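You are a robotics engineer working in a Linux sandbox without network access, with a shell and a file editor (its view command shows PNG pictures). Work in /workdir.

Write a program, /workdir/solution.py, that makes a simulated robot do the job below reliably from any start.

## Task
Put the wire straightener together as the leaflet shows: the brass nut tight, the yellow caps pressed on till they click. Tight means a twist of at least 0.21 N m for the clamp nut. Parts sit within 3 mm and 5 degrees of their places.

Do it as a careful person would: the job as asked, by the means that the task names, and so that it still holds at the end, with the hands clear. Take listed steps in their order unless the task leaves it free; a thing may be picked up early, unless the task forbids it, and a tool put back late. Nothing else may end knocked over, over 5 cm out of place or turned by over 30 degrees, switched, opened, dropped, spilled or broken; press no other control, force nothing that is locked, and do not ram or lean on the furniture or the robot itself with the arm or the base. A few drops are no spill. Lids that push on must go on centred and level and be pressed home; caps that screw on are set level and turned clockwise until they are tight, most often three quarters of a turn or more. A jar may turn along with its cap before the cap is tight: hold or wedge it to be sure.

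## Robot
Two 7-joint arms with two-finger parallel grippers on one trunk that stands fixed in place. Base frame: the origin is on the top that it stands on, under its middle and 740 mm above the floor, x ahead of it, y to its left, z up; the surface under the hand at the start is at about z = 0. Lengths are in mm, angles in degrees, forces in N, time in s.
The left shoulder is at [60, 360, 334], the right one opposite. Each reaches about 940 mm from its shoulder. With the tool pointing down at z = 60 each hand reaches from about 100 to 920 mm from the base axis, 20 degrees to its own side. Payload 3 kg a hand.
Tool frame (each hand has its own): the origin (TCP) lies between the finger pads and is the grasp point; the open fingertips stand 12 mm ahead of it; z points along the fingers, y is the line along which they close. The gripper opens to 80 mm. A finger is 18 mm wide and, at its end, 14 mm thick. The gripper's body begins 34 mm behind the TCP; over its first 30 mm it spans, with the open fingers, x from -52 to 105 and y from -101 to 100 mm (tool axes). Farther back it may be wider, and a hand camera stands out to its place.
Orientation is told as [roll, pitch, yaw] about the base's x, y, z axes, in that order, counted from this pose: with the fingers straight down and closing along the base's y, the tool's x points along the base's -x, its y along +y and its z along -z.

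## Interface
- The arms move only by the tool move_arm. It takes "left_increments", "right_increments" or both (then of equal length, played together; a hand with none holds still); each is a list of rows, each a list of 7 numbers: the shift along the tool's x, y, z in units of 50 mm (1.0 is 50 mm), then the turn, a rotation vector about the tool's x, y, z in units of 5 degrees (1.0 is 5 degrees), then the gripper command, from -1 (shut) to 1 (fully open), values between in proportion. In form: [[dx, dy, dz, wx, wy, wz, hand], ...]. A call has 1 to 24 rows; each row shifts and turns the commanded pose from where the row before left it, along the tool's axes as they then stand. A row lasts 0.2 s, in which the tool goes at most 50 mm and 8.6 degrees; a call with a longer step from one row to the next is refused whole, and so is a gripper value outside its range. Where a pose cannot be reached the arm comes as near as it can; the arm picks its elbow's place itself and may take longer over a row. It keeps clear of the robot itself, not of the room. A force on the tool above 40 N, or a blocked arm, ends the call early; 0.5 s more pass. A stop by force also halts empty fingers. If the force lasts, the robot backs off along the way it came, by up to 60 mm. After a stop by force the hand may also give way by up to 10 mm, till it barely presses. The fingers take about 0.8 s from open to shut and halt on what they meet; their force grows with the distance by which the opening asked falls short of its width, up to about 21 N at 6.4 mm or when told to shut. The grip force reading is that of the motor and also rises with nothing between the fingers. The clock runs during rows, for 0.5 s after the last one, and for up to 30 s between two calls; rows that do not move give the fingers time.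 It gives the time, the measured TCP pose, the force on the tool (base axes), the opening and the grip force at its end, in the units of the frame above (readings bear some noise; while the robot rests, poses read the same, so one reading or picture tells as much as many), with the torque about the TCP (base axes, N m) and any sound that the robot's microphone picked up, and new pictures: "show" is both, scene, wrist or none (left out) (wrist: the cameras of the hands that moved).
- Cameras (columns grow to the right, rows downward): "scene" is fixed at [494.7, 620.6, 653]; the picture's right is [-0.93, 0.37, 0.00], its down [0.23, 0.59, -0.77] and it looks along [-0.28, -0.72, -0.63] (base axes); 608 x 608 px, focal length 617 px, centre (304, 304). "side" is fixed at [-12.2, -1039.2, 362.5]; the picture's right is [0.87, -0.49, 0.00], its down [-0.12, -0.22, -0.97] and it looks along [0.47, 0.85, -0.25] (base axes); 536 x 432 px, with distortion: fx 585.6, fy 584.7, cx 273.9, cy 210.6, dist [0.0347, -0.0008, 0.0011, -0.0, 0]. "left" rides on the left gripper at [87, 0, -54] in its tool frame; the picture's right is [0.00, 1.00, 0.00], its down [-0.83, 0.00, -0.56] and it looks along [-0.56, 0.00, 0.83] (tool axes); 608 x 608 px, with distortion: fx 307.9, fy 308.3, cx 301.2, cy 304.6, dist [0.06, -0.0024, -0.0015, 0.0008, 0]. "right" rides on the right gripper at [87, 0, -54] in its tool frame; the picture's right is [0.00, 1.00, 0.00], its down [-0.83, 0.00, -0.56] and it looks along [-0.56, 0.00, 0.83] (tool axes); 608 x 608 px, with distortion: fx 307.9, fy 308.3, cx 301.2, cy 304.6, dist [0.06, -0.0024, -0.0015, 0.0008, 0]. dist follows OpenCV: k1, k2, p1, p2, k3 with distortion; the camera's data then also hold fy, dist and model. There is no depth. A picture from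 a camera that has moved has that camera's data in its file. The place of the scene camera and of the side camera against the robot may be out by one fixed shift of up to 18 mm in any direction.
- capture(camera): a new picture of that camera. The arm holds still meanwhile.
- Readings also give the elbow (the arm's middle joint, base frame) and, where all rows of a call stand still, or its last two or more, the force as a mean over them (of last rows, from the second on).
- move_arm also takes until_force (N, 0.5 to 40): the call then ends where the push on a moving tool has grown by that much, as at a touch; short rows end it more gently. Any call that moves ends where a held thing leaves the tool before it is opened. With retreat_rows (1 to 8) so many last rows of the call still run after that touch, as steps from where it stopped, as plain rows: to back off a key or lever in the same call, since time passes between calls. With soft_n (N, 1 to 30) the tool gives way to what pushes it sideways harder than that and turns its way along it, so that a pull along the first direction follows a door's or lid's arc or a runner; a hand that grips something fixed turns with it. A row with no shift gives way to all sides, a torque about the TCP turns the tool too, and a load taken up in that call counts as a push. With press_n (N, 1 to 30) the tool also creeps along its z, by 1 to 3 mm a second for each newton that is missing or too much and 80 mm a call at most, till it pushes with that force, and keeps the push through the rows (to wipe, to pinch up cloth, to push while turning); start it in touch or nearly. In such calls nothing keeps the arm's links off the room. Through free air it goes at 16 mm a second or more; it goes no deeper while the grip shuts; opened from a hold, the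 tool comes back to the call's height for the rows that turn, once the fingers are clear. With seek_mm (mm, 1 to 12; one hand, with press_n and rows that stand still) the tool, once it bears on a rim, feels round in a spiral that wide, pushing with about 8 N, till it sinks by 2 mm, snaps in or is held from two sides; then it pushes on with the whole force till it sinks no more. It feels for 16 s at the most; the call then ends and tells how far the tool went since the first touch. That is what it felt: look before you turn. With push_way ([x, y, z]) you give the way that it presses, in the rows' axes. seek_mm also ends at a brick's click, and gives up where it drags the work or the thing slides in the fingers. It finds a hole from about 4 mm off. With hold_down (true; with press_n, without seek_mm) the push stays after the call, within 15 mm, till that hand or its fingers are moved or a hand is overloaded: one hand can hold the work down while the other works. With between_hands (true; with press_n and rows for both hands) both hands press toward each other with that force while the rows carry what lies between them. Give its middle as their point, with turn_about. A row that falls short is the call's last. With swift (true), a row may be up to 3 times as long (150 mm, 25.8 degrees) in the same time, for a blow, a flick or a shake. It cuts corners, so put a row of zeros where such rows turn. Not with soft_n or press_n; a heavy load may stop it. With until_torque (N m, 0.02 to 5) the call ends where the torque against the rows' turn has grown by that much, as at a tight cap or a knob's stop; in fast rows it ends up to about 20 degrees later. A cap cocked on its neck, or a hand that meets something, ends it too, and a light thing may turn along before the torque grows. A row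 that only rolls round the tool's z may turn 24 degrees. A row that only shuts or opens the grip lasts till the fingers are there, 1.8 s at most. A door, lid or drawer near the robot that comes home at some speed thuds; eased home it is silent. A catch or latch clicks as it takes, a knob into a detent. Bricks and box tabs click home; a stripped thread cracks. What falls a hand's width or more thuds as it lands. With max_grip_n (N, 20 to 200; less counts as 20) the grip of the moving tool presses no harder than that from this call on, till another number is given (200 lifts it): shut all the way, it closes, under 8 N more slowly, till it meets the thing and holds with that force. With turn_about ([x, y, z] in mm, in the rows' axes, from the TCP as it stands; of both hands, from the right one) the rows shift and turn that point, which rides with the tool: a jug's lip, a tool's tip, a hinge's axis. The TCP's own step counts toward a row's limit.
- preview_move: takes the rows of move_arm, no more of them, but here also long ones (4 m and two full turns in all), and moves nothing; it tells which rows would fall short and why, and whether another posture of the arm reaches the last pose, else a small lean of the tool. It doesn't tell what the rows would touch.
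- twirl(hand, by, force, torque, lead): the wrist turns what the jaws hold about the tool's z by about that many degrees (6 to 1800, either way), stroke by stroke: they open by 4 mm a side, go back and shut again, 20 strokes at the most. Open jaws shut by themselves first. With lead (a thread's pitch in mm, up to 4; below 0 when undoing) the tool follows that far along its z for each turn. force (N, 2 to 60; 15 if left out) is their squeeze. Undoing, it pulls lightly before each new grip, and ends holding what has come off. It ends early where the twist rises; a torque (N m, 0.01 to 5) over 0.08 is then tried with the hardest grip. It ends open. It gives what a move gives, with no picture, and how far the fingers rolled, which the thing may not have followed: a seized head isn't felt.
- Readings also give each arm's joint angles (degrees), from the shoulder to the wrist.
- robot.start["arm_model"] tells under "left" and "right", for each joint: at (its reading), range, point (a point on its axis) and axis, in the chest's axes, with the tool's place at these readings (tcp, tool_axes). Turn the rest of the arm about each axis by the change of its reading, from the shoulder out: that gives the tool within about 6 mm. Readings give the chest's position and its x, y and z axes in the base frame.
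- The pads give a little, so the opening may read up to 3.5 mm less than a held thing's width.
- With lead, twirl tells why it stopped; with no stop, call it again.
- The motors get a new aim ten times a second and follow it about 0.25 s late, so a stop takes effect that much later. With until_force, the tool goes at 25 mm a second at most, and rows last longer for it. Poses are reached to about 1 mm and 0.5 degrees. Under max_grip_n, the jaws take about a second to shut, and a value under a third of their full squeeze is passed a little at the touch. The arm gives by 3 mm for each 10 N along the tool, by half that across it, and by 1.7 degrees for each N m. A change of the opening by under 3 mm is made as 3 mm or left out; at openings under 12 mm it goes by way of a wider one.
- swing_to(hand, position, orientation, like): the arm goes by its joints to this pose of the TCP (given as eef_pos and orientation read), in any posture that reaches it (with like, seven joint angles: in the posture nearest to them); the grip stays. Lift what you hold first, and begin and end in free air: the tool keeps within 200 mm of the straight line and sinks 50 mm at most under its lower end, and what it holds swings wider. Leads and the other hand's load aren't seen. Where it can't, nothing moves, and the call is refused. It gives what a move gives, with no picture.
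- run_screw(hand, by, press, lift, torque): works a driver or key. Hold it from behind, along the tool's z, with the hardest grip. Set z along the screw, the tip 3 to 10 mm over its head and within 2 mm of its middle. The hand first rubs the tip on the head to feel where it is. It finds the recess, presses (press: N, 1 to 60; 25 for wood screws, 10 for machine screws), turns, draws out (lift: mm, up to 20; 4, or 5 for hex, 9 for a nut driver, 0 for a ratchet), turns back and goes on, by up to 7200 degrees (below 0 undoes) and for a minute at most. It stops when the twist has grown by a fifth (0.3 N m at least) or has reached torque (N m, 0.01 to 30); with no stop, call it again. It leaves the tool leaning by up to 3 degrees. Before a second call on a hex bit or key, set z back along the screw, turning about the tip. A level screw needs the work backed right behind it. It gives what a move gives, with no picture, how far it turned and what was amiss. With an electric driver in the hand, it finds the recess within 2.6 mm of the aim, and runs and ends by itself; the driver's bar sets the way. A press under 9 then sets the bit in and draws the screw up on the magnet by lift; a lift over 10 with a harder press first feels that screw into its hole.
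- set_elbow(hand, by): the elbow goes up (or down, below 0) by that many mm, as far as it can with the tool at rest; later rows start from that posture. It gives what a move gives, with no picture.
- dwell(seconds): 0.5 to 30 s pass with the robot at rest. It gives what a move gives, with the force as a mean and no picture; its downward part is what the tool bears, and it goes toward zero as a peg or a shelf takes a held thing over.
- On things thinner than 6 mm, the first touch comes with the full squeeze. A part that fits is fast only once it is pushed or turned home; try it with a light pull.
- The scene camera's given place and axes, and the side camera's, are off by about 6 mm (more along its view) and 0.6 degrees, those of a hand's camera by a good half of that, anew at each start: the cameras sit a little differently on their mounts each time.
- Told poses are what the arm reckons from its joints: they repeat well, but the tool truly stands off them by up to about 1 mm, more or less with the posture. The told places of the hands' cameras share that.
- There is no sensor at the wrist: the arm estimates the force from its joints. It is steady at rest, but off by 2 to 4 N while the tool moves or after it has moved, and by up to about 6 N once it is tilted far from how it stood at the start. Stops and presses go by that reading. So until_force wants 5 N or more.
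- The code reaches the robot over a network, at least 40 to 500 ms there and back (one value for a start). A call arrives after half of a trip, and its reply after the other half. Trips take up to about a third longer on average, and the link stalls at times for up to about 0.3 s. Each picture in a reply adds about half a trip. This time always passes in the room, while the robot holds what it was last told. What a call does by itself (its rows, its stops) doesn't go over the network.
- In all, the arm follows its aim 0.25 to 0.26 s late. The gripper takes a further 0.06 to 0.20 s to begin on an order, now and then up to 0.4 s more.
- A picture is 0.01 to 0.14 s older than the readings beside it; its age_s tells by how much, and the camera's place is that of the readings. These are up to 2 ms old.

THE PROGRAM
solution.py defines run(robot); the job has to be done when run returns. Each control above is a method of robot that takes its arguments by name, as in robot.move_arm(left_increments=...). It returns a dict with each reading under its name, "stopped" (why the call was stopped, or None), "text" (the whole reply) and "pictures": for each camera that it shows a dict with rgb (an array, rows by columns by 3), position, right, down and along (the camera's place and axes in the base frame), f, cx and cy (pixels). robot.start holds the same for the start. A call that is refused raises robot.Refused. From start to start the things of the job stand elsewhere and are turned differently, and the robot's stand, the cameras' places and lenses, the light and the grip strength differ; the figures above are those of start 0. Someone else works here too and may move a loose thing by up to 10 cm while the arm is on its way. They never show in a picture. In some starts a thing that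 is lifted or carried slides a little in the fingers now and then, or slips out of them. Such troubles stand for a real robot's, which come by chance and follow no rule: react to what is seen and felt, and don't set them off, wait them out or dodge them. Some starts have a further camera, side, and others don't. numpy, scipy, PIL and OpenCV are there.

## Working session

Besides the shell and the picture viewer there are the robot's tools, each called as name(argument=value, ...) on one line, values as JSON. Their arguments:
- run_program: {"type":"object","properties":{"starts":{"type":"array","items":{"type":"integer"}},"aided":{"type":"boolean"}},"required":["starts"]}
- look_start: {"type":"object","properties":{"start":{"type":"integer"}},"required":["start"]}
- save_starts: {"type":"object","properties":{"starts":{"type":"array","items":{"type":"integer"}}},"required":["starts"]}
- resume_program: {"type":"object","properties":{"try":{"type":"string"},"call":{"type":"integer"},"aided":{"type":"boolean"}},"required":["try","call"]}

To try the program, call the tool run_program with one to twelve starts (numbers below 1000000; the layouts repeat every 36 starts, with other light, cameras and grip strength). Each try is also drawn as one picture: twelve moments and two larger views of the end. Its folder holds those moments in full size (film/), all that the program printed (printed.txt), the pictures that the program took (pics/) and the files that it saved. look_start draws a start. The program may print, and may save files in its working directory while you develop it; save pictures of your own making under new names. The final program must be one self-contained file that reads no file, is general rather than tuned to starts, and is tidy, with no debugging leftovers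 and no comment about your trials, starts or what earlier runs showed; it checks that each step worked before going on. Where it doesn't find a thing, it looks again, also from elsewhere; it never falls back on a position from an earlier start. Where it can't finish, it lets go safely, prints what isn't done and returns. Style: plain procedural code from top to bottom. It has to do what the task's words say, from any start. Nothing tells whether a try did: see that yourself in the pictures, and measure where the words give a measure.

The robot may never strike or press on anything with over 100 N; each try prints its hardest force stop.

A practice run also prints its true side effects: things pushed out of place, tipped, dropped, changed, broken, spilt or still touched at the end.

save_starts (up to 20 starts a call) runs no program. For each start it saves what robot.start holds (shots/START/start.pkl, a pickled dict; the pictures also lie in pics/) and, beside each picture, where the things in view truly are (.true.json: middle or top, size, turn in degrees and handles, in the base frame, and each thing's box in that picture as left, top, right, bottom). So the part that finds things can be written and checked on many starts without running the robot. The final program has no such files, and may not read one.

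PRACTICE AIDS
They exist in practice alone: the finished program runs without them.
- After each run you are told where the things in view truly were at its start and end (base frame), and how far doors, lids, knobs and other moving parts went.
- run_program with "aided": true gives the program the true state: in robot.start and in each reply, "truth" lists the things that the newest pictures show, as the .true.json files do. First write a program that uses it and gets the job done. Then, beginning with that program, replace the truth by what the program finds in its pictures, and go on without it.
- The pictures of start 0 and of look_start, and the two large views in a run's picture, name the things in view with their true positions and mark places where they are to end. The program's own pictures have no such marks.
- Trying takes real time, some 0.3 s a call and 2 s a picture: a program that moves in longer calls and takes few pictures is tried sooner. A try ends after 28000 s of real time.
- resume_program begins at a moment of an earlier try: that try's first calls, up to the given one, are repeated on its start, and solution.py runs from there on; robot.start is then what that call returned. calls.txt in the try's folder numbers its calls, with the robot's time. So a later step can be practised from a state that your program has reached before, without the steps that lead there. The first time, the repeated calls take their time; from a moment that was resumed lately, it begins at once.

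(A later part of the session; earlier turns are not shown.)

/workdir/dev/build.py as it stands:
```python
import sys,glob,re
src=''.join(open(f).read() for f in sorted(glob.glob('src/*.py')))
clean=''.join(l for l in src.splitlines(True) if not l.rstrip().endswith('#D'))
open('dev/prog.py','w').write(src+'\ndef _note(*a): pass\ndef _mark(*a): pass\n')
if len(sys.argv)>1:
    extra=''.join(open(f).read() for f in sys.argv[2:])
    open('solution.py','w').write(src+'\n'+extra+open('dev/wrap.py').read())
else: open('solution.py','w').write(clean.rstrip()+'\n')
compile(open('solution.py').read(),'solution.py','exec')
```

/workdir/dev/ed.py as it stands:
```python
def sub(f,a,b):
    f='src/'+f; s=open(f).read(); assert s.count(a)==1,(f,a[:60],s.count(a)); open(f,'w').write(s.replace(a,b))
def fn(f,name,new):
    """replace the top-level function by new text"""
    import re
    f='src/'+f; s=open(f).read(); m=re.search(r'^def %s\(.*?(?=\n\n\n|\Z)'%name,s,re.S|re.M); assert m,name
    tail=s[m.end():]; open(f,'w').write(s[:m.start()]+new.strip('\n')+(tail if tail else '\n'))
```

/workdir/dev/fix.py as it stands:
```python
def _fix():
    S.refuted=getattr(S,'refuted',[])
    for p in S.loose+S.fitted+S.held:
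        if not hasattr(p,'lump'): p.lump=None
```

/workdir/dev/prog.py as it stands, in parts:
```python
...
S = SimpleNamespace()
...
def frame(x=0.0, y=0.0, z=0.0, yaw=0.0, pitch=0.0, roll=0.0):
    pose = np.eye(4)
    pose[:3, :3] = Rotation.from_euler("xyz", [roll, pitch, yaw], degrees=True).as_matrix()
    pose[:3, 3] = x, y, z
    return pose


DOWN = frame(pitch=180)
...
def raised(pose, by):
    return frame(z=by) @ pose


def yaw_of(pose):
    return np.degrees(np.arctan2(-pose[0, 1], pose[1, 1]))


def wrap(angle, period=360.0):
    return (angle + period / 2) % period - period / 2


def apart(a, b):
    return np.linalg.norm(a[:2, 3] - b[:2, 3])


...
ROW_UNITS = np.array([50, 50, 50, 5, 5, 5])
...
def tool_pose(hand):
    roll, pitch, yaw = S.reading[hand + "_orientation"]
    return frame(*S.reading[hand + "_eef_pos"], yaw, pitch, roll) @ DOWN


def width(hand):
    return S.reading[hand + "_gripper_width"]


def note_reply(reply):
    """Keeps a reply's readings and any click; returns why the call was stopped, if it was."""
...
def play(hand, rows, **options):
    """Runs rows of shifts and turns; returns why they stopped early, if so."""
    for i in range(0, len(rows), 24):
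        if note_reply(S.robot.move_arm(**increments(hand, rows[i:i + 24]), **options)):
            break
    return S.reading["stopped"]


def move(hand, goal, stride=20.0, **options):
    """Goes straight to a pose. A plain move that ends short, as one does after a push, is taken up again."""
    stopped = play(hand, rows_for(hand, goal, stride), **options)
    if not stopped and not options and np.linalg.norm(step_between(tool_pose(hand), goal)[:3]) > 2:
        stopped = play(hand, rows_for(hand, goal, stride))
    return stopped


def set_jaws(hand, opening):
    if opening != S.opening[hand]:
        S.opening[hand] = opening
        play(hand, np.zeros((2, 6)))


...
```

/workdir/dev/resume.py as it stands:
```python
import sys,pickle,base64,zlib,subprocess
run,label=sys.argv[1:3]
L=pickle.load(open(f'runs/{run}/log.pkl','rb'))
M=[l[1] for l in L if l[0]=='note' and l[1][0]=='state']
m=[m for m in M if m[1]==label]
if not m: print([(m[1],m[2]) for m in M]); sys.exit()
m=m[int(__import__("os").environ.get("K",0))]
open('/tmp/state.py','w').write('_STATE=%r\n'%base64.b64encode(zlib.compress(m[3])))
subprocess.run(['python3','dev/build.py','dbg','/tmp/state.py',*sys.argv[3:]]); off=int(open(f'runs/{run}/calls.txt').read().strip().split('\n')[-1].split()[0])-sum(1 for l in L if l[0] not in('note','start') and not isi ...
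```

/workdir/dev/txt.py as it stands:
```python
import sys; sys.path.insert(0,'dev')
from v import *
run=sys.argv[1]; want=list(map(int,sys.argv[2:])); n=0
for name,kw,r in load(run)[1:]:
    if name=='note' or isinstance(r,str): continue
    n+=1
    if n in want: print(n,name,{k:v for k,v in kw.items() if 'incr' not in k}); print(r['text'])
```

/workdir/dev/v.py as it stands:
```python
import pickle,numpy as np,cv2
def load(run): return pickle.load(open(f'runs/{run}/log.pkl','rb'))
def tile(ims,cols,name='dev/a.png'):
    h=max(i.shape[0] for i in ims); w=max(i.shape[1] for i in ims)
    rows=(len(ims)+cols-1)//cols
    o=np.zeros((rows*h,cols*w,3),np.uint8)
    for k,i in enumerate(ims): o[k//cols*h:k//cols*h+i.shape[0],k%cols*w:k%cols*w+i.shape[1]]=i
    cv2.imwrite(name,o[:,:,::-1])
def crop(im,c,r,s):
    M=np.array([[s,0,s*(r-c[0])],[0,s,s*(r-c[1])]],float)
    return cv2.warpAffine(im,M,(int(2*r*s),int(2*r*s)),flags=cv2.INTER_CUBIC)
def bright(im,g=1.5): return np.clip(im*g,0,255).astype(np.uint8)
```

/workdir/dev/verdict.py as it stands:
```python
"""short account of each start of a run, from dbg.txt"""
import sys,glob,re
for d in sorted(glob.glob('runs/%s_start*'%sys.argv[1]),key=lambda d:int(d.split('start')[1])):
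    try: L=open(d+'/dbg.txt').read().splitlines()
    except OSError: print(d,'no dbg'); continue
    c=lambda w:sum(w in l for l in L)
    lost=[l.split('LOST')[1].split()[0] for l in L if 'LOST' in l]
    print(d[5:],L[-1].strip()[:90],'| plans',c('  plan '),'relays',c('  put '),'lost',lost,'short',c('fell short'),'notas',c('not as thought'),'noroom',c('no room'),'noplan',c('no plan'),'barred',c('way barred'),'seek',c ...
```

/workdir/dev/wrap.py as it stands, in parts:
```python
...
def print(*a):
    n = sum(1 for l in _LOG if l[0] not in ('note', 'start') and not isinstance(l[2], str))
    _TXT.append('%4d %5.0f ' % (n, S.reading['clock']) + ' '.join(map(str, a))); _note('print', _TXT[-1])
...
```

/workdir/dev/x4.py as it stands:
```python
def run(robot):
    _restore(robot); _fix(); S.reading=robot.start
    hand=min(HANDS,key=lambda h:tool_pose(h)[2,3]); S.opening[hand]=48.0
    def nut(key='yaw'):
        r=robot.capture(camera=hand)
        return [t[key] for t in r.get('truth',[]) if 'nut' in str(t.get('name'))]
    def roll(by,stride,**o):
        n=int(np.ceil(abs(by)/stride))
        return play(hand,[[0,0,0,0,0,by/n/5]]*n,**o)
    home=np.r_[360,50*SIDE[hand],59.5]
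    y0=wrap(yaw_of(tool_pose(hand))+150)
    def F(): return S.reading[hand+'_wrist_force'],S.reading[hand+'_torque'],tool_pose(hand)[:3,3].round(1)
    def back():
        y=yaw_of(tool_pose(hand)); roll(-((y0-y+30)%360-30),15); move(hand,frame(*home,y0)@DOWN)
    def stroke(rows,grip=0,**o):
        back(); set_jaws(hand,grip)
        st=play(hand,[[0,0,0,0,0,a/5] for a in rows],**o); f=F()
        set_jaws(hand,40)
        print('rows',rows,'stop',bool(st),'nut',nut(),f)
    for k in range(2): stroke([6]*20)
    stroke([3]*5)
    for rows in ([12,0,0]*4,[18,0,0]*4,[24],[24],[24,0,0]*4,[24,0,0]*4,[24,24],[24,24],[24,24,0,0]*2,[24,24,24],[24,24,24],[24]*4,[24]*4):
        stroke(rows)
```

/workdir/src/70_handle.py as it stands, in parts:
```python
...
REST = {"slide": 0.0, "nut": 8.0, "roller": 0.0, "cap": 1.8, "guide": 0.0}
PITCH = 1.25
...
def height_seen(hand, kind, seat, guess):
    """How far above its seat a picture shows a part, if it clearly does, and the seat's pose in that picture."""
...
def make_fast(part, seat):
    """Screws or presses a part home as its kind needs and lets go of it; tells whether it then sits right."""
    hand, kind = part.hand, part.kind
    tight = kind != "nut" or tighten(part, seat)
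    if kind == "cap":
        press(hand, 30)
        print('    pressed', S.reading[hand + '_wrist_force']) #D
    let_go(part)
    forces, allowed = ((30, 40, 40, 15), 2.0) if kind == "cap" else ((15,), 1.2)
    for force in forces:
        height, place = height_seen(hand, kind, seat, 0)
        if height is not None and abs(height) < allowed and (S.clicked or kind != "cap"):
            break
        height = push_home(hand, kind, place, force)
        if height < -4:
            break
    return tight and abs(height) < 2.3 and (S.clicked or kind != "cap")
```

resume_program(try="035_start60", call=128, aided=true)

```text
start 60: the program ran to its end; ended at 398 s after 96 calls; force stops 0; side effects: none; picture: runs/042_start60/film.png
truly, at the start (base frame, mm): roller slide middle [475.0, -381.0, 19.0], turned -118.0 degrees; grooved roller middle [199.0, -33.0, 8.0], turned -11.0 degrees; grooved roller middle [554.0, 234.0, 8.0], turned -104.0 degrees; grooved roller middle [421.0, 155.0, 8.0], turned -157.0 degrees; grooved roller middle [401.0, 298.0, 8.0], turned 144.0 degrees; grooved roller middle [287.0, 207.0, 8.0], turned 131.0 degrees; wire guide middle [243.0, 345.0, 17.0], turned -148.0 degrees; wire guide middle [444.0, -122.0, 17.0], turned 43.0 degrees; clamp nut middle [263.0, -444.0, 18.0], turned 39.0 degrees; stud cap middle [355.0, -402.0, 8.0], turned 94.0 degrees; stud cap middle [391.0, -320.0, 8.0], turned 93.0 degrees; stud cap middle [215.0, -237.0, 8.0], turned 66.0 degrees; stud cap middle [474.0, -60.0, 8.0], turned 137.0 degrees; stud cap middle [368.0, -252.0, 8.0], turned 129.0 degrees; leaflet middle [630.0, -38.0, 133.0], turned -88.0 degrees; leaflet middle [921.0, -50.0, 133.0], turned 90.0 degrees
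truly, at the end (base frame, mm): roller slide middle [344.0, -50.0, 35.0], turned -90.0 degrees; grooved roller middle [199.0, -33.0, 8.0], turned -11.0 degrees; grooved roller middle [554.0, 234.0, 8.0], turned -104.0 degrees; grooved roller middle [421.0, 155.0, 8.0], turned -157.0 degrees; grooved roller middle [401.0, 298.0, 8.0], turned 144.0 degrees; grooved roller middle [287.0, 207.0, 8.0], turned 131.0 degrees; wire guide middle [243.0, 345.0, 17.0], turned -148.0 degrees; wire guide middle [444.0, -122.0, 17.0], turned 43.0 degrees; clamp nut middle [360.0, -50.0, 46.0], turned 159.0 degrees; stud cap middle [355.0, -402.0, 8.0], turned 94.0 degrees; stud cap middle [391.0, -320.0, 8.0], turned 93.0 degrees; stud cap middle [215.0, -237.0, 8.0], turned 66.0 degrees; stud cap middle [474.0, -60.0, 8.0], turned 137.0 degrees; stud cap middle [368.0, -252.0, 8.0], turned 129.0 degrees; leaflet middle [630.0, -38.0, 133.0], turned -88.0 degrees
  96   398 rows [24, 24, 24, 24] stop False nut [159.0] ([0.7, -0.5, 1.7], [0.29, -0.14, -0.17], array([360.7, -50.6,  60.2])) real 107 s, cpu 1 s
```

resume_program(try="035_start71", call=116, aided=true)

```text
start 71: the program ran to its end; ended at 425 s after 96 calls; force stops 3, the hardest at 40 N; side effects: none; picture: runs/043_start71/film.png
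truly, at the start (base frame, mm): roller slide middle [328.0, -285.0, 19.0], turned -153.0 degrees; grooved roller middle [302.0, 391.0, 8.0], turned 13.0 degrees; grooved roller middle [126.0, 116.0, 8.0], turned 155.0 degrees; grooved roller middle [478.0, 453.0, 8.0], turned 91.0 degrees; grooved roller middle [168.0, 37.0, 8.0], turned 32.0 degrees; grooved roller middle [396.0, 343.0, 8.0], turned 118.0 degrees; wire guide middle [430.0, 196.0, 17.0], turned -121.0 degrees; wire guide middle [463.0, -9.0, 17.0], turned -9.0 degrees; clamp nut middle [466.0, -180.0, 18.0], turned 96.0 degrees; stud cap middle [297.0, -150.0, 8.0], turned 141.0 degrees; stud cap middle [209.0, -136.0, 8.0], turned -114.0 degrees; stud cap middle [108.0, -226.0, 8.0], turned 138.0 degrees; stud cap middle [78.0, -144.0, 8.0], turned 127.0 degrees; stud cap middle [389.0, -189.0, 8.0], turned 79.0 degrees; leaflet middle [617.0, 46.0, 133.0], turned -90.0 degrees; leaflet middle [921.0, 50.0, 133.0], turned 90.0 degrees
truly, at the end (base frame, mm): roller slide middle [344.0, 50.0, 35.0], turned -90.0 degrees; grooved roller middle [302.0, 391.0, 8.0], turned 13.0 degrees; grooved roller middle [126.0, 116.0, 8.0], turned 155.0 degrees; grooved roller middle [478.0, 453.0, 8.0], turned 91.0 degrees; grooved roller middle [168.0, 37.0, 8.0], turned 32.0 degrees; grooved roller middle [396.0, 343.0, 8.0], turned 118.0 degrees; wire guide middle [430.0, 196.0, 17.0], turned -121.0 degrees; wire guide middle [463.0, -9.0, 17.0], turned -9.0 degrees; clamp nut middle [360.0, 50.0, 46.0], turned 32.0 degrees; stud cap middle [297.0, -150.0, 8.0], turned 141.0 degrees; stud cap middle [209.0, -136.0, 8.0], turned -114.0 degrees; stud cap middle [108.0, -226.0, 8.0], turned 138.0 degrees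; stud cap middle [78.0, -144.0, 8.0], turned 127.0 degrees; stud cap middle [389.0, -189.0, 8.0], turned 79.0 degrees; leaflet middle [617.0, 46.0, 133.0], turned -90.0 degrees
  96   425 rows [24, 24, 24, 24] stop False nut [32.0] ([-0.4, -0.7, 4.1], [0.23, -0.02, 0.34], array([359.8,  50.1,  60.3])) real 135 s, cpu 1 s
```

```bash
cd /workdir; cat runs/042_start60/dbg.txt runs/043_start71/dbg.txt | cut -c1-230
```

```text
   6   295 rows [6, 6, 6, 6, 6, 6, 6, 6, 6, 6, 6, 6, 6, 6, 6, 6, 6, 6, 6, 6] stop False nut [-116.0] ([-1.3, 0.1, -1.4], [0.04, -0.01, -0.08], array([359.9, -50.2,  59.6]))
  12   305 rows [6, 6, 6, 6, 6, 6, 6, 6, 6, 6, 6, 6, 6, 6, 6, 6, 6, 6, 6, 6] stop False nut [166.0] ([-0.5, 0.0, 0.3], [0.27, -0.18, -0.07], array([359.4, -49.4,  59.8]))
  18   312 rows [3, 3, 3, 3, 3] stop False nut [166.0] ([-3.0, 1.7, -1.6], [0.05, -0.1, -0.06], array([360. , -49.8,  59.2]))
  24   319 rows [12, 0, 0, 12, 0, 0, 12, 0, 0, 12, 0, 0] stop False nut [165.0] ([0.8, -1.4, -0.5], [-0.12, -0.19, -0.19], array([359.5, -49.8,  59.8]))
  30   327 rows [18, 0, 0, 18, 0, 0, 18, 0, 0, 18, 0, 0] stop False nut [163.0] ([1.6, -0.9, -1.5], [0.3, -0.03, -0.18], array([360. , -49.9,  59.5]))
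  36   333 rows [24] stop False nut [163.0] ([-1.3, -0.5, 0.2], [0.21, 0.08, -0.15], array([359.6, -49.7,  59.2]))
  42   338 rows [24] stop False nut [163.0] ([-2.7, 1.4, -1.0], [0.02, 0.02, -0.18], array([359.9, -49.5,  59.3]))
  48   345 rows [24, 0, 0, 24, 0, 0, 24, 0, 0, 24, 0, 0] stop False nut [162.0] ([-1.4, -1.4, 2.2], [0.18, -0.02, -0.21], array([359.8, -49.8,  59.2]))
  54   353 rows [24, 0, 0, 24, 0, 0, 24, 0, 0, 24, 0, 0] stop False nut [162.0] ([0.1, 1.1, 0.4], [0.13, 0.12, -0.38], array([359.9, -49.9,  60. ]))
  60   359 rows [24, 24] stop False nut [160.0] ([0.6, 1.1, -0.3], [-0.13, 0.0, -0.18], array([359.5, -50.1,  59.7]))
  66   365 rows [24, 24] stop False nut [160.0] ([0.3, 2.8, -0.2], [-0.01, -0.28, -0.12], array([360.3, -49.8,  59.6]))
  72   372 rows [24, 24, 0, 0, 24, 24, 0, 0] stop False nut [160.0] ([0.6, 0.5, -0.8], [0.2, 0.01, -0.28], array([360.4, -50.3,  59.8]))
  78   378 rows [24, 24, 24] stop False nut [160.0] ([3.0, -0.6, 0.7], [-0.09, 0.16, -0.11], array([360.5, -50. ,  60. ]))
  84   385 rows [24, 24, 24] stop False nut [159.0] ([1.6, 0.0, 1.1], [-0.14, 0.01, -0.19], array([359.9, -49.8,  59.5]))
  90   391 rows [24, 24, 24, 24] stop False nut [159.0] ([1.0, 0.1, 0.6], [-0.2, 0.0, -0.08], array([359.9, -49.9,  59.5]))
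  96   398 rows [24, 24, 24, 24] stop False nut [159.0] ([0.7, -0.5, 1.7], [0.29, -0.14, -0.17], array([360.7, -50.6,  60.2]))
   6   305 rows [6, 6, 6, 6, 6, 6, 6, 6, 6, 6, 6, 6, 6, 6, 6, 6, 6, 6, 6, 6] stop False nut [90.0] ([-0.5, -1.2, 1.8], [0.2, -0.01, 0.0], array([360. ,  49.9,  59. ]))
  12   316 rows [6, 6, 6, 6, 6, 6, 6, 6, 6, 6, 6, 6, 6, 6, 6, 6, 6, 6, 6, 6] stop False nut [41.0] ([-0.3, -1.6, 1.1], [0.1, -0.12, 0.45], array([360. ,  49.9,  59.6]))
  18   325 rows [3, 3, 3, 3, 3] stop False nut [41.0] ([0.7, 0.1, 1.2], [0.03, 0.25, 0.41], array([359.8,  49.7,  59.4]))
  24   333 rows [12, 0, 0, 12, 0, 0, 12, 0, 0, 12, 0, 0] stop False nut [41.0] ([2.2, -3.0, 1.4], [0.3, 0.25, 0.33], array([360.3,  49.6,  59.4]))
  30   342 rows [18, 0, 0, 18, 0, 0, 18, 0, 0, 18, 0, 0] stop False nut [38.0] ([1.0, 0.4, 4.4], [-0.31, 0.18, 0.21], array([359.8,  49.8,  60.3]))
  36   349 rows [24] stop False nut [38.0] ([-0.8, -1.9, 1.7], [0.19, 0.15, 0.19], array([360.2,  49.9,  60. ]))
  42   355 rows [24] stop False nut [38.0] ([0.0, -0.6, 1.1], [-0.18, 0.0, 0.21], array([360.3,  49.9,  59.6]))
  48   364 rows [24, 0, 0, 24, 0, 0, 24, 0, 0, 24, 0, 0] stop False nut [36.0] ([-0.4, 0.8, 2.3], [-0.03, 0.37, -0.1], array([359.5,  50.3,  59.3]))
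  54   373 rows [24, 0, 0, 24, 0, 0, 24, 0, 0, 24, 0, 0] stop False nut [35.0] ([-0.4, 0.0, 1.1], [0.1, -0.05, 0.04], array([359.7,  49.8,  60.5]))
  60   381 rows [24, 24] stop False nut [34.0] ([-1.7, -1.3, 2.6], [0.05, 0.06, 0.55], array([360.2,  49.8,  59.3]))
  66   388 rows [24, 24] stop False nut [34.0] ([-0.1, -3.2, 3.5], [-0.05, 0.11, 0.43], array([360.6,  49.8,  60.6]))
  70   395       ! stopped in row 7 (left hand): the force on the tool passed its limit at 40 N (the readings are from after the  []
  72   396 rows [24, 24, 0, 0, 24, 24, 0, 0] stop True nut [33.0] ([-0.5, -1.4, 0.2], [0.23, 0.08, 0.45], array([359.1,  50.1,  60.2]))
  78   404 rows [24, 24, 24] stop False nut [33.0] ([-2.7, -0.7, 2.6], [0.07, 0.27, 0.3], array([359.9,  49.8,  59.8]))
  82   409       ! stopped in row 3 (left hand): the force on the tool passed its limit at 40 N (the readings are from after the  []
  84   411 rows [24, 24, 24] stop True nut [32.0] ([-0.2, -0.9, 1.3], [-0.19, 0.14, 0.42], array([359.9,  49.7,  59.8]))
  88   416       ! stopped in row 4 (left hand): the force on the tool passed its limit at 40 N (the readings are from after the  []
  90   418 rows [24, 24, 24, 24] stop True nut [32.0] ([0.3, 0.1, 1.5], [-0.3, 0.24, 0.48], array([359.3,  49.5,  59.8]))
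  96   425 rows [24, 24, 24, 24] stop False nut [32.0] ([-0.4, -0.7, 4.1], [0.23, -0.02, 0.34], array([359.8,  50.1,  60.3]))
```

```bash
cd /workdir; python3 - <<'E'
s=open('dev/x4.py').read()
i=s.index("    for rows in ([12,0,0]")
s=s[:i]+"""    for T in (0.25,0.25,0.25,0.25,0.3,0.3,0.3,0.3,0.35,0.35,0.35):
        stroke([24,24],until_torque=T)
    for T in (0.2,0.2,0.2,0.2,0.25,0.25,0.25,0.25):
        stroke([24,24],40,until_torque=T)
"""
s=s.replace("print('rows',rows,","print('rows',len(rows),grip,o,'rolled',round(wrap(y0-yaw_of(tool_pose(hand)))),")
open('dev/x4.py','w').write(s)
E
python3 dev/resume.py 035_start60 step1 dev/fix.py dev/x4.py
```

```text
call 96
```

resume_program(try="035_start60", call=128, aided=true)

```text
start 60: the program ran to its end; ended at 400 s after 116 calls; force stops 0; side effects: none; picture: runs/044_start60/film.png
truly, at the start (base frame, mm): roller slide middle [475.0, -381.0, 19.0], turned -118.0 degrees; grooved roller middle [199.0, -33.0, 8.0], turned -11.0 degrees; grooved roller middle [554.0, 234.0, 8.0], turned -104.0 degrees; grooved roller middle [421.0, 155.0, 8.0], turned -157.0 degrees; grooved roller middle [401.0, 298.0, 8.0], turned 144.0 degrees; grooved roller middle [287.0, 207.0, 8.0], turned 131.0 degrees; wire guide middle [243.0, 345.0, 17.0], turned -148.0 degrees; wire guide middle [444.0, -122.0, 17.0], turned 43.0 degrees; clamp nut middle [263.0, -444.0, 18.0], turned 39.0 degrees; stud cap middle [355.0, -402.0, 8.0], turned 94.0 degrees; stud cap middle [391.0, -320.0, 8.0], turned 93.0 degrees; stud cap middle [215.0, -237.0, 8.0], turned 66.0 degrees; stud cap middle [474.0, -60.0, 8.0], turned 137.0 degrees; stud cap middle [368.0, -252.0, 8.0], turned 129.0 degrees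; leaflet middle [630.0, -38.0, 133.0], turned -88.0 degrees; leaflet middle [921.0, -50.0, 133.0], turned 90.0 degrees
truly, at the end (base frame, mm): roller slide middle [344.0, -50.0, 35.0], turned -90.0 degrees; grooved roller middle [199.0, -33.0, 8.0], turned -11.0 degrees; grooved roller middle [554.0, 234.0, 8.0], turned -104.0 degrees; grooved roller middle [421.0, 155.0, 8.0], turned -157.0 degrees; grooved roller middle [401.0, 298.0, 8.0], turned 144.0 degrees; grooved roller middle [287.0, 207.0, 8.0], turned 131.0 degrees; wire guide middle [243.0, 345.0, 17.0], turned -148.0 degrees; wire guide middle [444.0, -122.0, 17.0], turned 43.0 degrees; clamp nut middle [360.0, -50.0, 46.0], turned 162.0 degrees; stud cap middle [355.0, -402.0, 8.0], turned 94.0 degrees; stud cap middle [391.0, -320.0, 8.0], turned 93.0 degrees; stud cap middle [215.0, -237.0, 8.0], turned 66.0 degrees; stud cap middle [474.0, -60.0, 8.0], turned 137.0 degrees; stud cap middle [368.0, -252.0, 8.0], turned 129.0 degrees; leaflet middle [630.0, -38.0, 133.0], turned -88.0 degrees
 116   400 rows 2 40 {'until_torque': 0.25} rolled 49 stop False nut [162.0] ([0.6, -0.9, 1.3], [0.23, 0.06, -0.31], array([359.8, -50.4,  60.2])) real 107 s, cpu 1 s
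```

resume_program(try="035_start71", call=116, aided=true)

```text
start 71: the program ran to its end; ended at 428 s after 116 calls; force stops 0; side effects: none; picture: runs/045_start71/film.png
truly, at the start (base frame, mm): roller slide middle [328.0, -285.0, 19.0], turned -153.0 degrees; grooved roller middle [302.0, 391.0, 8.0], turned 13.0 degrees; grooved roller middle [126.0, 116.0, 8.0], turned 155.0 degrees; grooved roller middle [478.0, 453.0, 8.0], turned 91.0 degrees; grooved roller middle [168.0, 37.0, 8.0], turned 32.0 degrees; grooved roller middle [396.0, 343.0, 8.0], turned 118.0 degrees; wire guide middle [430.0, 196.0, 17.0], turned -121.0 degrees; wire guide middle [463.0, -9.0, 17.0], turned -9.0 degrees; clamp nut middle [466.0, -180.0, 18.0], turned 96.0 degrees; stud cap middle [297.0, -150.0, 8.0], turned 141.0 degrees; stud cap middle [209.0, -136.0, 8.0], turned -114.0 degrees; stud cap middle [108.0, -226.0, 8.0], turned 138.0 degrees; stud cap middle [78.0, -144.0, 8.0], turned 127.0 degrees; stud cap middle [389.0, -189.0, 8.0], turned 79.0 degrees; leaflet middle [617.0, 46.0, 133.0], turned -90.0 degrees; leaflet middle [921.0, 50.0, 133.0], turned 90.0 degrees
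truly, at the end (base frame, mm): roller slide middle [344.0, 50.0, 35.0], turned -90.0 degrees; grooved roller middle [302.0, 391.0, 8.0], turned 13.0 degrees; grooved roller middle [126.0, 116.0, 8.0], turned 155.0 degrees; grooved roller middle [478.0, 453.0, 8.0], turned 91.0 degrees; grooved roller middle [168.0, 37.0, 8.0], turned 32.0 degrees; grooved roller middle [396.0, 343.0, 8.0], turned 118.0 degrees; wire guide middle [430.0, 196.0, 17.0], turned -121.0 degrees; wire guide middle [463.0, -9.0, 17.0], turned -9.0 degrees; clamp nut middle [360.0, 50.0, 46.0], turned 38.0 degrees; stud cap middle [297.0, -150.0, 8.0], turned 141.0 degrees; stud cap middle [209.0, -136.0, 8.0], turned -114.0 degrees; stud cap middle [108.0, -226.0, 8.0], turned 138.0 degrees; stud cap middle [78.0, -144.0, 8.0], turned 127.0 degrees; stud cap middle [389.0, -189.0, 8.0], turned 79.0 degrees; leaflet middle [617.0, 46.0, 133.0], turned -90.0 degrees
 116   428 rows 2 40 {'until_torque': 0.25} rolled 48 stop False nut [38.0] ([-0.7, -0.9, 1.9], [0.07, -0.04, 0.02], array([360.6,  49.6,  59.7])) real 115 s, cpu 1 s
```

```bash
cd /workdir; cat runs/044_start60/dbg.txt runs/045_start71/dbg.txt | grep -v 'torque grew' | cut -c1-130
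```

```text
   6   295 rows 20 0 {} rolled 120 stop False nut [-116.0] ([-0.8, 1.0, -1.5], [0.02, 0.09, -0.07], array([360. , -50.2,  59.2]))
  12   305 rows 20 0 {} rolled 120 stop False nut [166.0] ([1.1, -1.6, 0.0], [0.18, -0.18, -0.19], array([359.8, -50. ,  59.9]))
  18   312 rows 5 0 {} rolled 16 stop False nut [166.0] ([-2.7, 1.2, -1.4], [0.18, 0.17, -0.07], array([360.3, -49.6,  59.1]))
  24   317 rows 2 0 {'until_torque': 0.25} rolled 48 stop True nut [163.0] ([0.5, -0.2, 1.0], [0.28, -0.04, -0.15], array([359.5, 
  30   323 rows 2 0 {'until_torque': 0.25} rolled 48 stop False nut [162.0] ([0.4, -0.4, -0.4], [-0.02, -0.07, 0.0], array([359.6,
  36   329 rows 2 0 {'until_torque': 0.25} rolled 48 stop False nut [162.0] ([-1.4, 0.9, 2.4], [-0.25, 0.06, -0.02], array([359.5,
  42   334 rows 2 0 {'until_torque': 0.25} rolled 8 stop True nut [176.0] ([-0.4, 1.6, -1.4], [-0.16, -0.13, -0.13], array([360. ,
  48   339 rows 2 0 {'until_torque': 0.3} rolled 48 stop False nut [164.0] ([-1.1, -1.0, 1.2], [0.18, 0.14, -0.04], array([359.4, 
  54   345 rows 2 0 {'until_torque': 0.3} rolled 34 stop True nut [171.0] ([-1.1, -0.1, -0.3], [-0.17, -0.33, -0.21], array([360.6
  60   350 rows 2 0 {'until_torque': 0.3} rolled 48 stop False nut [164.0] ([1.8, 1.0, -1.0], [-0.15, 0.07, -0.14], array([360., -
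  66   356 rows 2 0 {'until_torque': 0.3} rolled 48 stop False nut [164.0] ([0.2, 0.1, -0.3], [0.15, 0.13, 0.16], array([360. , -5
  72   362 rows 2 0 {'until_torque': 0.35} rolled 48 stop False nut [164.0] ([-0.2, 0.7, 0.1], [0.06, -0.11, -0.04], array([359.9,
  78   368 rows 2 0 {'until_torque': 0.35} rolled 48 stop False nut [163.0] ([-1.0, 0.3, -0.2], [0.14, 0.07, -0.02], array([359.5,
  84   374 rows 2 0 {'until_torque': 0.35} rolled 48 stop False nut [162.0] ([-0.1, -0.7, 0.1], [0.15, -0.09, 0.04], array([359.6,
  88   377 rows 2 40 {'until_torque': 0.2} rolled 49 stop False nut [162.0] ([1.9, -1.6, -0.3], [-0.09, 0.12, -0.12], array([360. 
  92   380 rows 2 40 {'until_torque': 0.2} rolled 48 stop False nut [162.0] ([0.3, -1.5, -0.8], [0.17, -0.07, -0.24], array([360.2
  96   384 rows 2 40 {'until_torque': 0.2} rolled 49 stop False nut [162.0] ([0.5, -1.2, -0.5], [0.24, -0.15, -0.24], array([360.8
 100   387 rows 2 40 {'until_torque': 0.2} rolled 48 stop False nut [162.0] ([2.1, -1.3, -0.1], [0.16, 0.16, -0.29], array([359.9,
 104   390 rows 2 40 {'until_torque': 0.25} rolled 49 stop False nut [162.0] ([0.2, 0.0, 0.9], [0.08, 0.1, -0.23], array([359.7, -
 108   393 rows 2 40 {'until_torque': 0.25} rolled 49 stop False nut [162.0] ([0.0, -1.1, -0.3], [-0.06, 0.09, -0.05], array([360.
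 112   396 rows 2 40 {'until_torque': 0.25} rolled 49 stop False nut [162.0] ([-0.1, -0.2, -0.4], [0.14, 0.01, -0.09], array([360.
 116   400 rows 2 40 {'until_torque': 0.25} rolled 49 stop False nut [162.0] ([0.6, -0.9, 1.3], [0.23, 0.06, -0.31], array([359.8,
   6   305 rows 20 0 {} rolled 120 stop False nut [90.0] ([-0.5, -1.2, 1.8], [0.2, -0.01, 0.0], array([360. ,  49.9,  59. ]))
  12   316 rows 20 0 {} rolled 120 stop False nut [41.0] ([-0.3, -1.6, 1.1], [0.1, -0.12, 0.45], array([360. ,  49.9,  59.6]))
  18   325 rows 5 0 {} rolled 15 stop False nut [41.0] ([0.7, 0.1, 1.2], [0.03, 0.25, 0.41], array([359.8,  49.7,  59.4]))
  24   331 rows 2 0 {'until_torque': 0.25} rolled 6 stop True nut [49.0] ([-0.1, -2.8, 1.9], [-0.23, -0.09, 0.12], array([360.1,  
  30   337 rows 2 0 {'until_torque': 0.25} rolled 12 stop True nut [48.0] ([0.1, -1.0, 3.6], [0.16, 0.45, -0.02], array([360.5,  5
  36   344 rows 2 0 {'until_torque': 0.25} rolled 14 stop True nut [47.0] ([0.5, -1.6, 1.6], [-0.01, -0.14, 0.29], array([361.1,  
  42   350 rows 2 0 {'until_torque': 0.25} rolled 29 stop True nut [39.0] ([-0.9, -2.1, 0.3], [-0.16, 0.06, 0.01], array([359.7,  
  48   357 rows 2 0 {'until_torque': 0.3} rolled 10 stop True nut [51.0] ([-0.7, -1.2, 2.2], [-0.1, 0.09, 0.12], array([360. ,  49
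  54   363 rows 2 0 {'until_torque': 0.3} rolled 28 stop True nut [37.0] ([-0.6, -0.3, 2.8], [0.12, 0.39, 0.01], array([359.6,  49
  60   369 rows 2 0 {'until_torque': 0.3} rolled 13 stop True nut [37.0] ([0.5, -1.8, 1.3], [-0.19, -0.06, 0.02], array([359.4,  4
  66   376 rows 2 0 {'until_torque': 0.3} rolled 11 stop True nut [48.0] ([-0.2, -2.8, 2.7], [-0.12, -0.18, 0.11], array([360.3,  
  72   382 rows 2 0 {'until_torque': 0.35} rolled 48 stop False nut [39.0] ([0.0, -1.6, 0.7], [0.04, 0.09, 0.46], array([360.5,  4
  78   389 rows 2 0 {'until_torque': 0.35} rolled 12 stop True nut [43.0] ([-0.3, -0.3, 3.0], [0.23, 0.32, -0.08], array([360.7,  
  84   396 rows 2 0 {'until_torque': 0.35} rolled 7 stop True nut [38.0] ([0.1, -1.9, 0.5], [-0.22, -0.07, 0.18], array([359.8,  4
  88   399 rows 2 40 {'until_torque': 0.2} rolled 48 stop False nut [38.0] ([-0.4, -0.3, 0.6], [0.02, 0.13, 0.13], array([360. ,  
  92   403 rows 2 40 {'until_torque': 0.2} rolled 49 stop False nut [38.0] ([0.0, -0.4, 2.3], [0.01, 0.07, 0.18], array([359.9,  4
  96   407 rows 2 40 {'until_torque': 0.2} rolled 49 stop False nut [38.0] ([0.2, 0.1, 1.5], [0.08, 0.09, 0.0], array([360.9,  49.
 100   411 rows 2 40 {'until_torque': 0.2} rolled 48 stop False nut [38.0] ([-0.1, -1.1, 2.0], [0.08, 0.05, 0.08], array([360.5,  
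 104   415 rows 2 40 {'until_torque': 0.25} rolled 49 stop False nut [38.0] ([-0.2, -0.4, 1.9], [-0.04, -0.03, 0.17], array([361. 
 108   419 rows 2 40 {'until_torque': 0.25} rolled 49 stop False nut [38.0] ([0.0, -0.6, 0.9], [0.06, 0.17, 0.08], array([359.4,  
 112   423 rows 2 40 {'until_torque': 0.25} rolled 49 stop False nut [38.0] ([-0.8, -1.4, 1.4], [0.24, 0.07, 0.18], array([360.4, 
 116   428 rows 2 40 {'until_torque': 0.25} rolled 48 stop False nut [38.0] ([-0.7, -0.9, 1.9], [0.07, -0.04, 0.02], array([360.6,
```

```bash
cd /workdir; cp -r src dev/src_035
python3 - <<'E'
import sys; sys.path.insert(0,'dev')
from ed import *
fn('src/70_handle.py','tighten','''def roll(hand, by, stride):
    """Rolls the tool clockwise about its own axis."""
    n = max(1, int(np.ceil(abs(by) / stride)))
    play(hand, [[0, 0, 0, 0, 0, by / n / ROW_UNITS[5]]] * n)


def straddle(hand, over):
    """Turns the wrist back and centres the open fingers round the nut, from above if they have strayed."""
    strayed = apart(tool_pose(hand), over) > 4
    if strayed:
        move(hand, raised(tool_pose(hand), 22))
    set_jaws(hand, 40)
    roll(hand, wrap(yaw_of(tool_pose(hand)) - yaw_of(over) + 120) - 120, 12)
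    if strayed:
        move(hand, raised(over, 22))
    move(hand, over, 5)


def pull_up(hand, over, height):
    """Turns the nut on past its seat with the hardest grip.

    The fingers slip at about 0.01 N m for each newton of grip, and at nearly twice that in a quick twist, which a
    weak grip needs. No torque stop is set, for the wrist swings back after one and would ease the nut again.
    """
    strokes = [(120, 8)] * int(3 * (height + 0.5) / PITCH + 2) + [(48, 24)] * 3
    for by, stride in strokes:
        set_jaws(hand, 0)
        roll(hand, by, stride if S.reading[hand + "_grip_force"] < 33 else 8)
        print('    stroke', by, S.reading[hand + '_grip_force'], S.reading[hand + '_torque'][2], width(hand)) #D
        straddle(hand, over)


def tighten(part, seat):
    """Runs the nut down its thread and pulls it up, till it is seen to stand on the slide after that."""
    hand, yaw = part.hand, yaw_of(tool_pose(part.hand))
    height, over = REST["nut"], None
    for _ in range(8):
        low, stopped = height < 1.6, None
        if low:
            pull_up(hand, over, max(height, 0))
            height = 0
        else:
            by = min(1800, 360 * (height - 0.5) / PITCH)
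            stopped = note_reply(S.robot.twirl(hand=hand, by=by, force=15, torque=0.35, lead=PITCH))
            S.opening[hand] = width(hand)
            height -= PITCH * abs(S.reading["fingers rolled"]) / 360
            print('    twirl', S.reading['fingers rolled'], S.reading['strokes']) #D
        seen, place = height_seen(hand, "nut", seat, height)
        height = height if seen is None else seen
        if low and height < 1:
            return
        over = frame(*raised(place, height + 31)[:3, 3], yaw) @ DOWN
        straddle(hand, over)
        if stopped and "torque asked" in stopped and height > 1.6:
            note_reply(S.robot.twirl(hand=hand, by=-360, force=15, lead=-PITCH))
''')
sub('src/70_handle.py','''    tight = kind != "nut" or tighten(part, seat)
    if kind == "cap":''','''    if kind == "nut":
        tighten(part, seat)
    if kind == "cap":''')
sub('src/70_handle.py','return tight and abs(height) < 2.3','return abs(height) < 2.3')
E
cat dev/ed.py; grep -n "roll\b\|roll(" src/*.py | head -20
```

```text
def sub(f,a,b):
    f='src/'+f; s=open(f).read(); assert s.count(a)==1,(f,a[:60],s.count(a)); open(f,'w').write(s.replace(a,b))
def fn(f,name,new):
    """replace the top-level function by new text"""
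    import re
    f='src/'+f; s=open(f).read(); m=re.search(r'^def %s\(.*?(?=\n\n\n|\Z)'%name,s,re.S|re.M); assert m,name
    tail=s[m.end():]; open(f,'w').write(s[:m.start()]+new.strip('\n')+(tail if tail else '\n'))
src/10_head.py:50:def frame(x=0.0, y=0.0, z=0.0, yaw=0.0, pitch=0.0, roll=0.0):
src/10_head.py:52:    pose[:3, :3] = Rotation.from_euler("xyz", [roll, pitch, yaw], degrees=True).as_matrix()
src/20_arm.py:216:    roll, pitch, yaw = S.reading[hand + "_orientation"]
src/20_arm.py:217:    return frame(*S.reading[hand + "_eef_pos"], yaw, pitch, roll) @ DOWN
src/30_see.py:81:                cover(view, mask, centre + radius * np.vstack([np.roll(ring(0, 0, 0, 1, 8), i, 1) for i in range(3)]))
src/30_see.py:160:    b = np.roll(a, -1)Traceback (most recent call last):
  File "<stdin>", line 3, in <module>
  File "/workdir/dev/ed.py", line 6, in fn
    f='src/'+f; s=open(f).read(); m=re.search(r'^def %s\(.*?(?=\n\n\n|\Z)'%name,s,re.S|re.M); assert m,name
                  ~~~~^^^
FileNotFoundError: [Errno 2] No such file or directory: 'src/src/70_handle.py'
```

```bash
cd /workdir; python3 dev/verdict.py 035; grep -h "passed its limit" -B3 -A2 runs/035_start72/dbg.txt runs/035_start66/dbg.txt runs/035_start71/dbg.txt | cut -c1-170
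```

```text
035_start53 606  1208 The wire straightener is assembled. | plans 18 relays 2 lost ['slide'] short 0 notas 1 noroom 0 noplan 0 barred 0 seek 0 pushed 0
035_start60 1273  2064 Not done: the nut could not be fitted; 13 parts are not in place. | plans 15 relays 0 lost ['nut', 'nut', 'nut', 'nut', 'nut', 'nut', 'nut', 'nut', 'nut', 'nut', 'nut', 'nut', 'nut'] short 0 notas 0 noroom 0 noplan 0 barred 12 seek 1 pushed 0
035_start63 413   748 The wire straightener is assembled. | plans 14 relays 0 lost [] short 0 notas 0 noroom 0 noplan 0 barred 0 seek 1 pushed 0
035_start64 511   854 The wire straightener is assembled. | plans 17 relays 1 lost ['slide', 'guide'] short 0 notas 0 noroom 0 noplan 0 barred 0 seek 3 pushed 0
035_start65 481   916 The wire straightener is assembled. | plans 15 relays 1 lost [] short 0 notas 0 noroom 0 noplan 0 barred 0 seek 1 pushed 0
035_start66 492   818 The wire straightener is assembled. | plans 16 relays 2 lost [] short 0 notas 0 noroom 0 noplan 0 barred 0 seek 4 pushed 0
035_start67 458  1071 The wire straightener is assembled. | plans 15 relays 1 lost [] short 0 notas 0 noroom 0 noplan 0 barred 0 seek 3 pushed 0
035_start68 649  1119 The wire straightener is assembled. | plans 18 relays 2 lost ['roller', 'roller'] short 0 notas 0 noroom 0 noplan 0 barred 0 seek 1 pushed 0
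035_start69 457   876 The wire straightener is assembled. | plans 14 relays 0 lost [] short 0 notas 0 noroom 0 noplan 0 barred 0 seek 1 pushed 0
035_start70 586  1033 The wire straightener is assembled. | plans 19 relays 1 lost ['roller'] short 0 notas 3 noroom 0 noplan 0 barred 0 seek 0 pushed 1
035_start71 460   851 The wire straightener is assembled. | plans 16 relays 1 lost ['roller'] short 0 notas 0 noroom 0 noplan 0 barred 0 seek 3 pushed 0
035_start72 666  1192 The wire straightener is assembled. | plans 20 relays 4 lost ['roller', 'roller'] short 0 notas 0 noroom 0 noplan 0 barred 1 seek 2 pushed 0
 491   922    refused swing_to it found no way there; nothing moved
 493   928    refused swing_to it found no way there; nothing moved
 495   934    refused swing_to it found no way there; nothing moved
 498   942       ! stopped (right hand): the force on the tool passed its limit at 48 N (the readings are from after the stop); t []
 498   942     way barred False [ 48.   5.   0. 157.   0.  18. -42.]
 503   950     in hand 0.87 [ 0.  -0.1 -0.9 -0.  -0.   0. ] 20.8
--
 430   732     in hand 0.74 [-0.   0.  -0.4 -0.   0.  -0. ] 15.1
 430   732     plate 0.51 [-0.5 -0.2  0.   0.1 -0.1  0. ]
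 432   735     plate 0.44 [-0.2 -0.5  0.4 -0.  -0.1  0.1]
 434   738       ! stopped in row 4 (left hand): the force on the tool passed its limit at 40 N (the readings are from after the  []
 435   739     rest [-0.2 -0.3 -3.1] [-0.6, 0.0, 8.2]
 436   744       ! stopped in row 8 (left hand): it sank and bears again, or is held from two sides; the commanded pose is now th []
--
 188   432     in hand 0.83 [-0.  -0.7  0.3  0.   0.   0. ] 39.1
 188   432     plate 0.61 [ 1.3 -0.2  1.4  0.1 -0.2  0.6]
 190   434     plate 0.56 [ 1.8  0.4  1.8  0.1 -0.3  0.6]
 193   440       ! stopped in row 4 (right hand): the force on the tool passed its limit at 40 N (the readings are from after the []
 193   440     rest [-0.3  0.3  0.6] [-0.1, -2.6, 1.3]
 196   442     plate 0.56 [ 1.7 -0.   1.6  0.1 -0.3  0.5]
```

```bash
cd /workdir; python3 - <<'E'
import sys; sys.path.insert(0,'dev')
from ed import *
fn('70_handle.py','tighten','''def turn_wrist(hand, by, stride):
    """Rolls the tool clockwise about its own axis."""
    n = max(1, int(np.ceil(abs(by) / stride)))
    play(hand, [[0, 0, 0, 0, 0, by / n / ROW_UNITS[5]]] * n)


def straddle(hand, over):
    """Turns the wrist back and centres the open fingers round the nut, from above if they have strayed."""
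    strayed = apart(tool_pose(hand), over) > 4
    if strayed:
        move(hand, raised(tool_pose(hand), 22))
    set_jaws(hand, 40)
    turn_wrist(hand, wrap(yaw_of(tool_pose(hand)) - yaw_of(over) + 120) - 120, 12)
    if strayed:
        move(hand, raised(over, 22))
    move(hand, over, 5)


def pull_up(hand, over, height):
    """Turns the nut on past its seat with the hardest grip.

    The fingers slip at about 0.01 N m for each newton of grip, and at nearly twice that in a quick twist, which a
    weak grip needs. No torque stop is set, for the wrist swings back after one and would ease the nut again.
    """
    strokes = [(120, 8)] * int(3 * (height + 0.5) / PITCH + 2) + [(48, 24)] * 3
    for by, stride in strokes:
        set_jaws(hand, 0)
        turn_wrist(hand, by, stride if S.reading[hand + "_grip_force"] < 33 else 8)
        print('    stroke', by, S.reading[hand + '_grip_force'], S.reading[hand + '_torque'][2], width(hand)) #D
        straddle(hand, over)


def tighten(part, seat):
    """Runs the nut down its thread and pulls it up, till it is seen to stand on the slide after that."""
    hand, yaw = part.hand, yaw_of(tool_pose(part.hand))
    height, over = REST["nut"], None
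    for _ in range(8):
        low, stopped = height < 1.6, None
        if low:
            pull_up(hand, over, max(height, 0))
            height = 0
        else:
            by = min(1800, 360 * (height - 0.5) / PITCH)
            stopped = note_reply(S.robot.twirl(hand=hand, by=by, force=15, torque=0.35, lead=PITCH))
            S.opening[hand] = width(hand)
            height -= PITCH * abs(S.reading["fingers rolled"]) / 360
            print('    twirl', S.reading['fingers rolled'], S.reading['strokes']) #D
        seen, place = height_seen(hand, "nut", seat, height)
        height = height if seen is None else seen
        if low and height < 1:
            return
        over = frame(*raised(place, height + 31)[:3, 3], yaw) @ DOWN
        straddle(hand, over)
        if stopped and "torque asked" in stopped and height > 1.6:
            note_reply(S.robot.twirl(hand=hand, by=-360, force=15, lead=-PITCH))
''')
sub('70_handle.py','''    tight = kind != "nut" or tighten(part, seat)
    if kind == "cap":''','''    if kind == "nut":
        tighten(part, seat)
    if kind == "cap":''')
sub('70_handle.py','return tight and abs(height) < 2.3','return abs(height) < 2.3')
E
cat dev/calls.py; sed -n '/^ 47[0-9]/,/^ 51[0-9]/p' runs/035_start72/dbg.txt | cut -c1-170; python3 dev/calls.py 035_start72 486 502 | cut -c1-260
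```

```text
import sys; sys.path.insert(0,'dev')
from off import *
run,a,b=sys.argv[1],int(sys.argv[2]),int(sys.argv[3])
L,R=setup(run); n=0
for name,kw,r in L[1:]:
    if name=='note' or isinstance(r,str): continue
    n+=1
    if 'left_eef_pos' not in r: continue
    h=kw.get('hand') or ('left' if 'left_increments' in kw else 'right')
    if a<=n<=b:
        rows=np.array(kw.get(h+'_increments',[[0]*7])); S.reading=r; T=tool_pose(h)
        print(n,name[:5],h[0],len(rows),(rows[:,:3].sum(0)*50).round(1),{k:v for k,v in kw.items() if 'incr' not in k and k not in('hand','like','position','orientation')} or '',r[h+'_eef_pos'],np.round(r[h+'_orientation']).astype(int),'F',r[h+'_wrist_force'],'w',r[h+'_gripper_width'],(r['stopped'] or '')[-60:])
 470   885     plate 0.47 [ 0.8 -0.3  0.9  0.1 -0.   0. ]
 470   885     seen cap 1.0 [-0.3 -0.1  0.3]
 470   885   plan cap (0, 0) right 100 [ 336. -403.    0.] lean 0 w 22 46 z 16 
 481   902     relocate cap (0, 0) 1.0 [-1.1 -0.3 -0.1  0. ]
 483   905     relocate cap (0, 0) 1.0 [ 0.3 -0.2  0.2  0. ]
 485   909     grip 20.8 45.3
 489   916    refused swing_to it found no way there; nothing moved
 491   922    refused swing_to it found no way there; nothing moved
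 493   928    refused swing_to it found no way there; nothing moved
 495   934    refused swing_to it found no way there; nothing moved
 498   942       ! stopped (right hand): the force on the tool passed its limit at 48 N (the readings are from after the stop); t []
 498   942     way barred False [ 48.   5.   0. 157.   0.  18. -42.]
 503   950     in hand 0.87 [ 0.  -0.1 -0.9 -0.  -0.   0. ] 20.8
 505   955       ! stopped in row 6 (right hand): the force on the tool changed by as much as was asked; the commanded pose now l []
 505   955     put 0.0 0.9
 508   958     looked round 0 {}
 516   968     looked round 2 {}
486 move_ r 4 [ -0.3   1.5 -78.1]  [335.0, -401.6, 95.0] [  0   0 -15] F [-1.6, -0.9, -1.7] w 20.8 
487 swing r 1 [0 0 0]  [361.3, -404.4, 132.7] [ 0  8 -5] F [-1.8, -0.5, -1.2] w 20.8 
488 swing r 1 [0 0 0]  [371.6, -443.1, 185.1] [-5 16  2] F [-2.5, -0.9, -1.7] w 20.8 
489 swing r 1 [0 0 0]  [302.9, -381.5, 103.5] [ 0 36  6] F [-0.8, -0.1, 0.1] w 20.8 
491 move_ r 24 [ 0.3 86.1 -0.4]  [286.8, -296.4, 108.0] [ 5 34 18] F [-1.5, 1.0, -1.4] w 20.8 
493 move_ r 24 [-21.7  51.3 -88.9]  [326.2, -231.5, 186.1] [ 2 12 21] F [-2.6, -1.8, -1.8] w 20.8 
495 move_ r 24 [-51.8  10.9 -20.4]  [351.7, -184.4, 183.9] [ 0  5 42] F [-0.9, -0.7, -2.8] w 20.8 
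497 move_ r 24 [-58.1  19.1  18.5]  [354.8, -126.2, 150.9] [-1  3 66] F [-0.9, -0.6, -2.2] w 20.8 
498 swing r 1 [0 0 0]  [334.7, -145.5, 75.0] [-1  1 74] F [-0.9, -0.6, 0.3] w 20.8  after the stop); the commanded pose is now the measured one
499 move_ r 4 [0. 0. 0.]  [334.3, -145.3, 75.0] [-1  1 75] F [-1.0, -1.0, -0.3] w 20.8 
500 swing r 1 [0 0 0]  [347.0, -12.7, 108.1] [-2  2 76] F [-1.5, -1.5, -0.7] w 20.8 
501 swing r 1 [0 0 0]  [340.6, 53.1, 100.8] [-2  1 76] F [-0.8, -1.8, -0.2] w 20.8 
502 swing r 1 [0 0 0]  [320.3, 120.1, 94.2] [ 0  0 75] F [-0.2, -1.4, -1.1] w 20.8 
```

```bash
cd /workdir; python3 dev/calls.py 035_start66 430 437 | cut -c1-300;  python3 dev/calls.py 035_start71 189 195 | cut -c1-300; python3 dev/txt.py 035_start66 434 | tail -3;  python3 dev/txt.py 035_start71 193 | tail -3
```

```text
431 move_ l 4 [ 0.4 -0.2 45.3] {'until_force': 15} [258.6, 17.8, 62.2] [0 0 0] F [1.1, -0.4, 0.0] w 15.1 
433 move_ l 1 [-0.1  0.1 -0.3] {'until_force': 15} [258.3, 18.2, 63.0] [0 0 0] F [1.7, 0.1, 0.2] w 15.1 
434 move_ l 4 [-0.4 -0.3 15.5] {'until_force': 12} [258.9, 17.8, 48.6] [0 0 0] F [0.7, -1.7, 1.8] w 15.1  after the stop); the commanded pose is now the measured one
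435 move_ l 6 [0. 0. 0.] {'press_n': 8} [258.9, 17.6, 48.6] [0 0 0] F [-0.6, 0.0, 8.2] w 15.1 
436 move_ l 8 [0. 0. 0.] {'press_n': 10, 'seek_mm': 4} [257.8, 18.3, 48.9] [-1 -1  1] F [2.1, 1.2, 0.0] w 15.1 d from two sides; the commanded pose is now the measured one
437 move_ l 6 [ -2.3  -0.5 -58.9]  [259.1, 18.1, 107.9] [0 0 0] F [2.5, 0.3, -0.2] w 15.1 
189 move_ r 2 [ 0.8  0.4 18.8] {'until_force': 15} [291.0, 113.5, 73.0] [  0   0 121] F [-1.2, -1.7, 2.0] w 39.1 
191 move_ r 1 [ 0.2 -0.7 -1. ] {'until_force': 15} [292.9, 113.6, 74.0] [  0   0 120] F [0.2, -3.0, 1.4] w 39.1 
192 move_ r 8 [-0.8  1.2 28. ] {'until_force': 12} [291.0, 113.7, 46.5] [  0   0 120] F [2.1, -0.9, 2.1] w 39.1 
193 move_ r 6 [0. 0. 0.] {'press_n': 8} [291.3, 113.8, 43.4] [  0   0 120] F [-0.1, -2.6, 1.3] w 39.1  after the stop); the commanded pose is now the measured one
194 move_ r 2 [0. 0. 0.]  [291.3, 113.8, 43.3] [  0   0 120] F [0.3, -2.6, 1.9] w 46.1 
195 move_ r 3 [  0.    0.  -46.7]  [291.4, 113.5, 90.1] [  0   0 120] F [0.6, -2.2, 0.5] w 46.1 
chest axes: [[1.0, 0.0, 0.0], [0.0, 1.0, 0.0], [0.0, 0.0, 1.0]]
stops so far: 1, the hardest at 40 N
stopped in row 4 (left hand): the force on the tool passed its limit at 40 N (the readings are from after the stop); the commanded pose is now the measured one
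chest axes: [[1.0, 0.0, 0.0], [0.0, 1.0, 0.0], [0.0, 0.0, 1.0]]
stops so far: 1, the hardest at 40 N
stopped in row 4 (right hand): the force on the tool passed its limit at 40 N (the readings are from after the stop); the commanded pose is now the measured one
```

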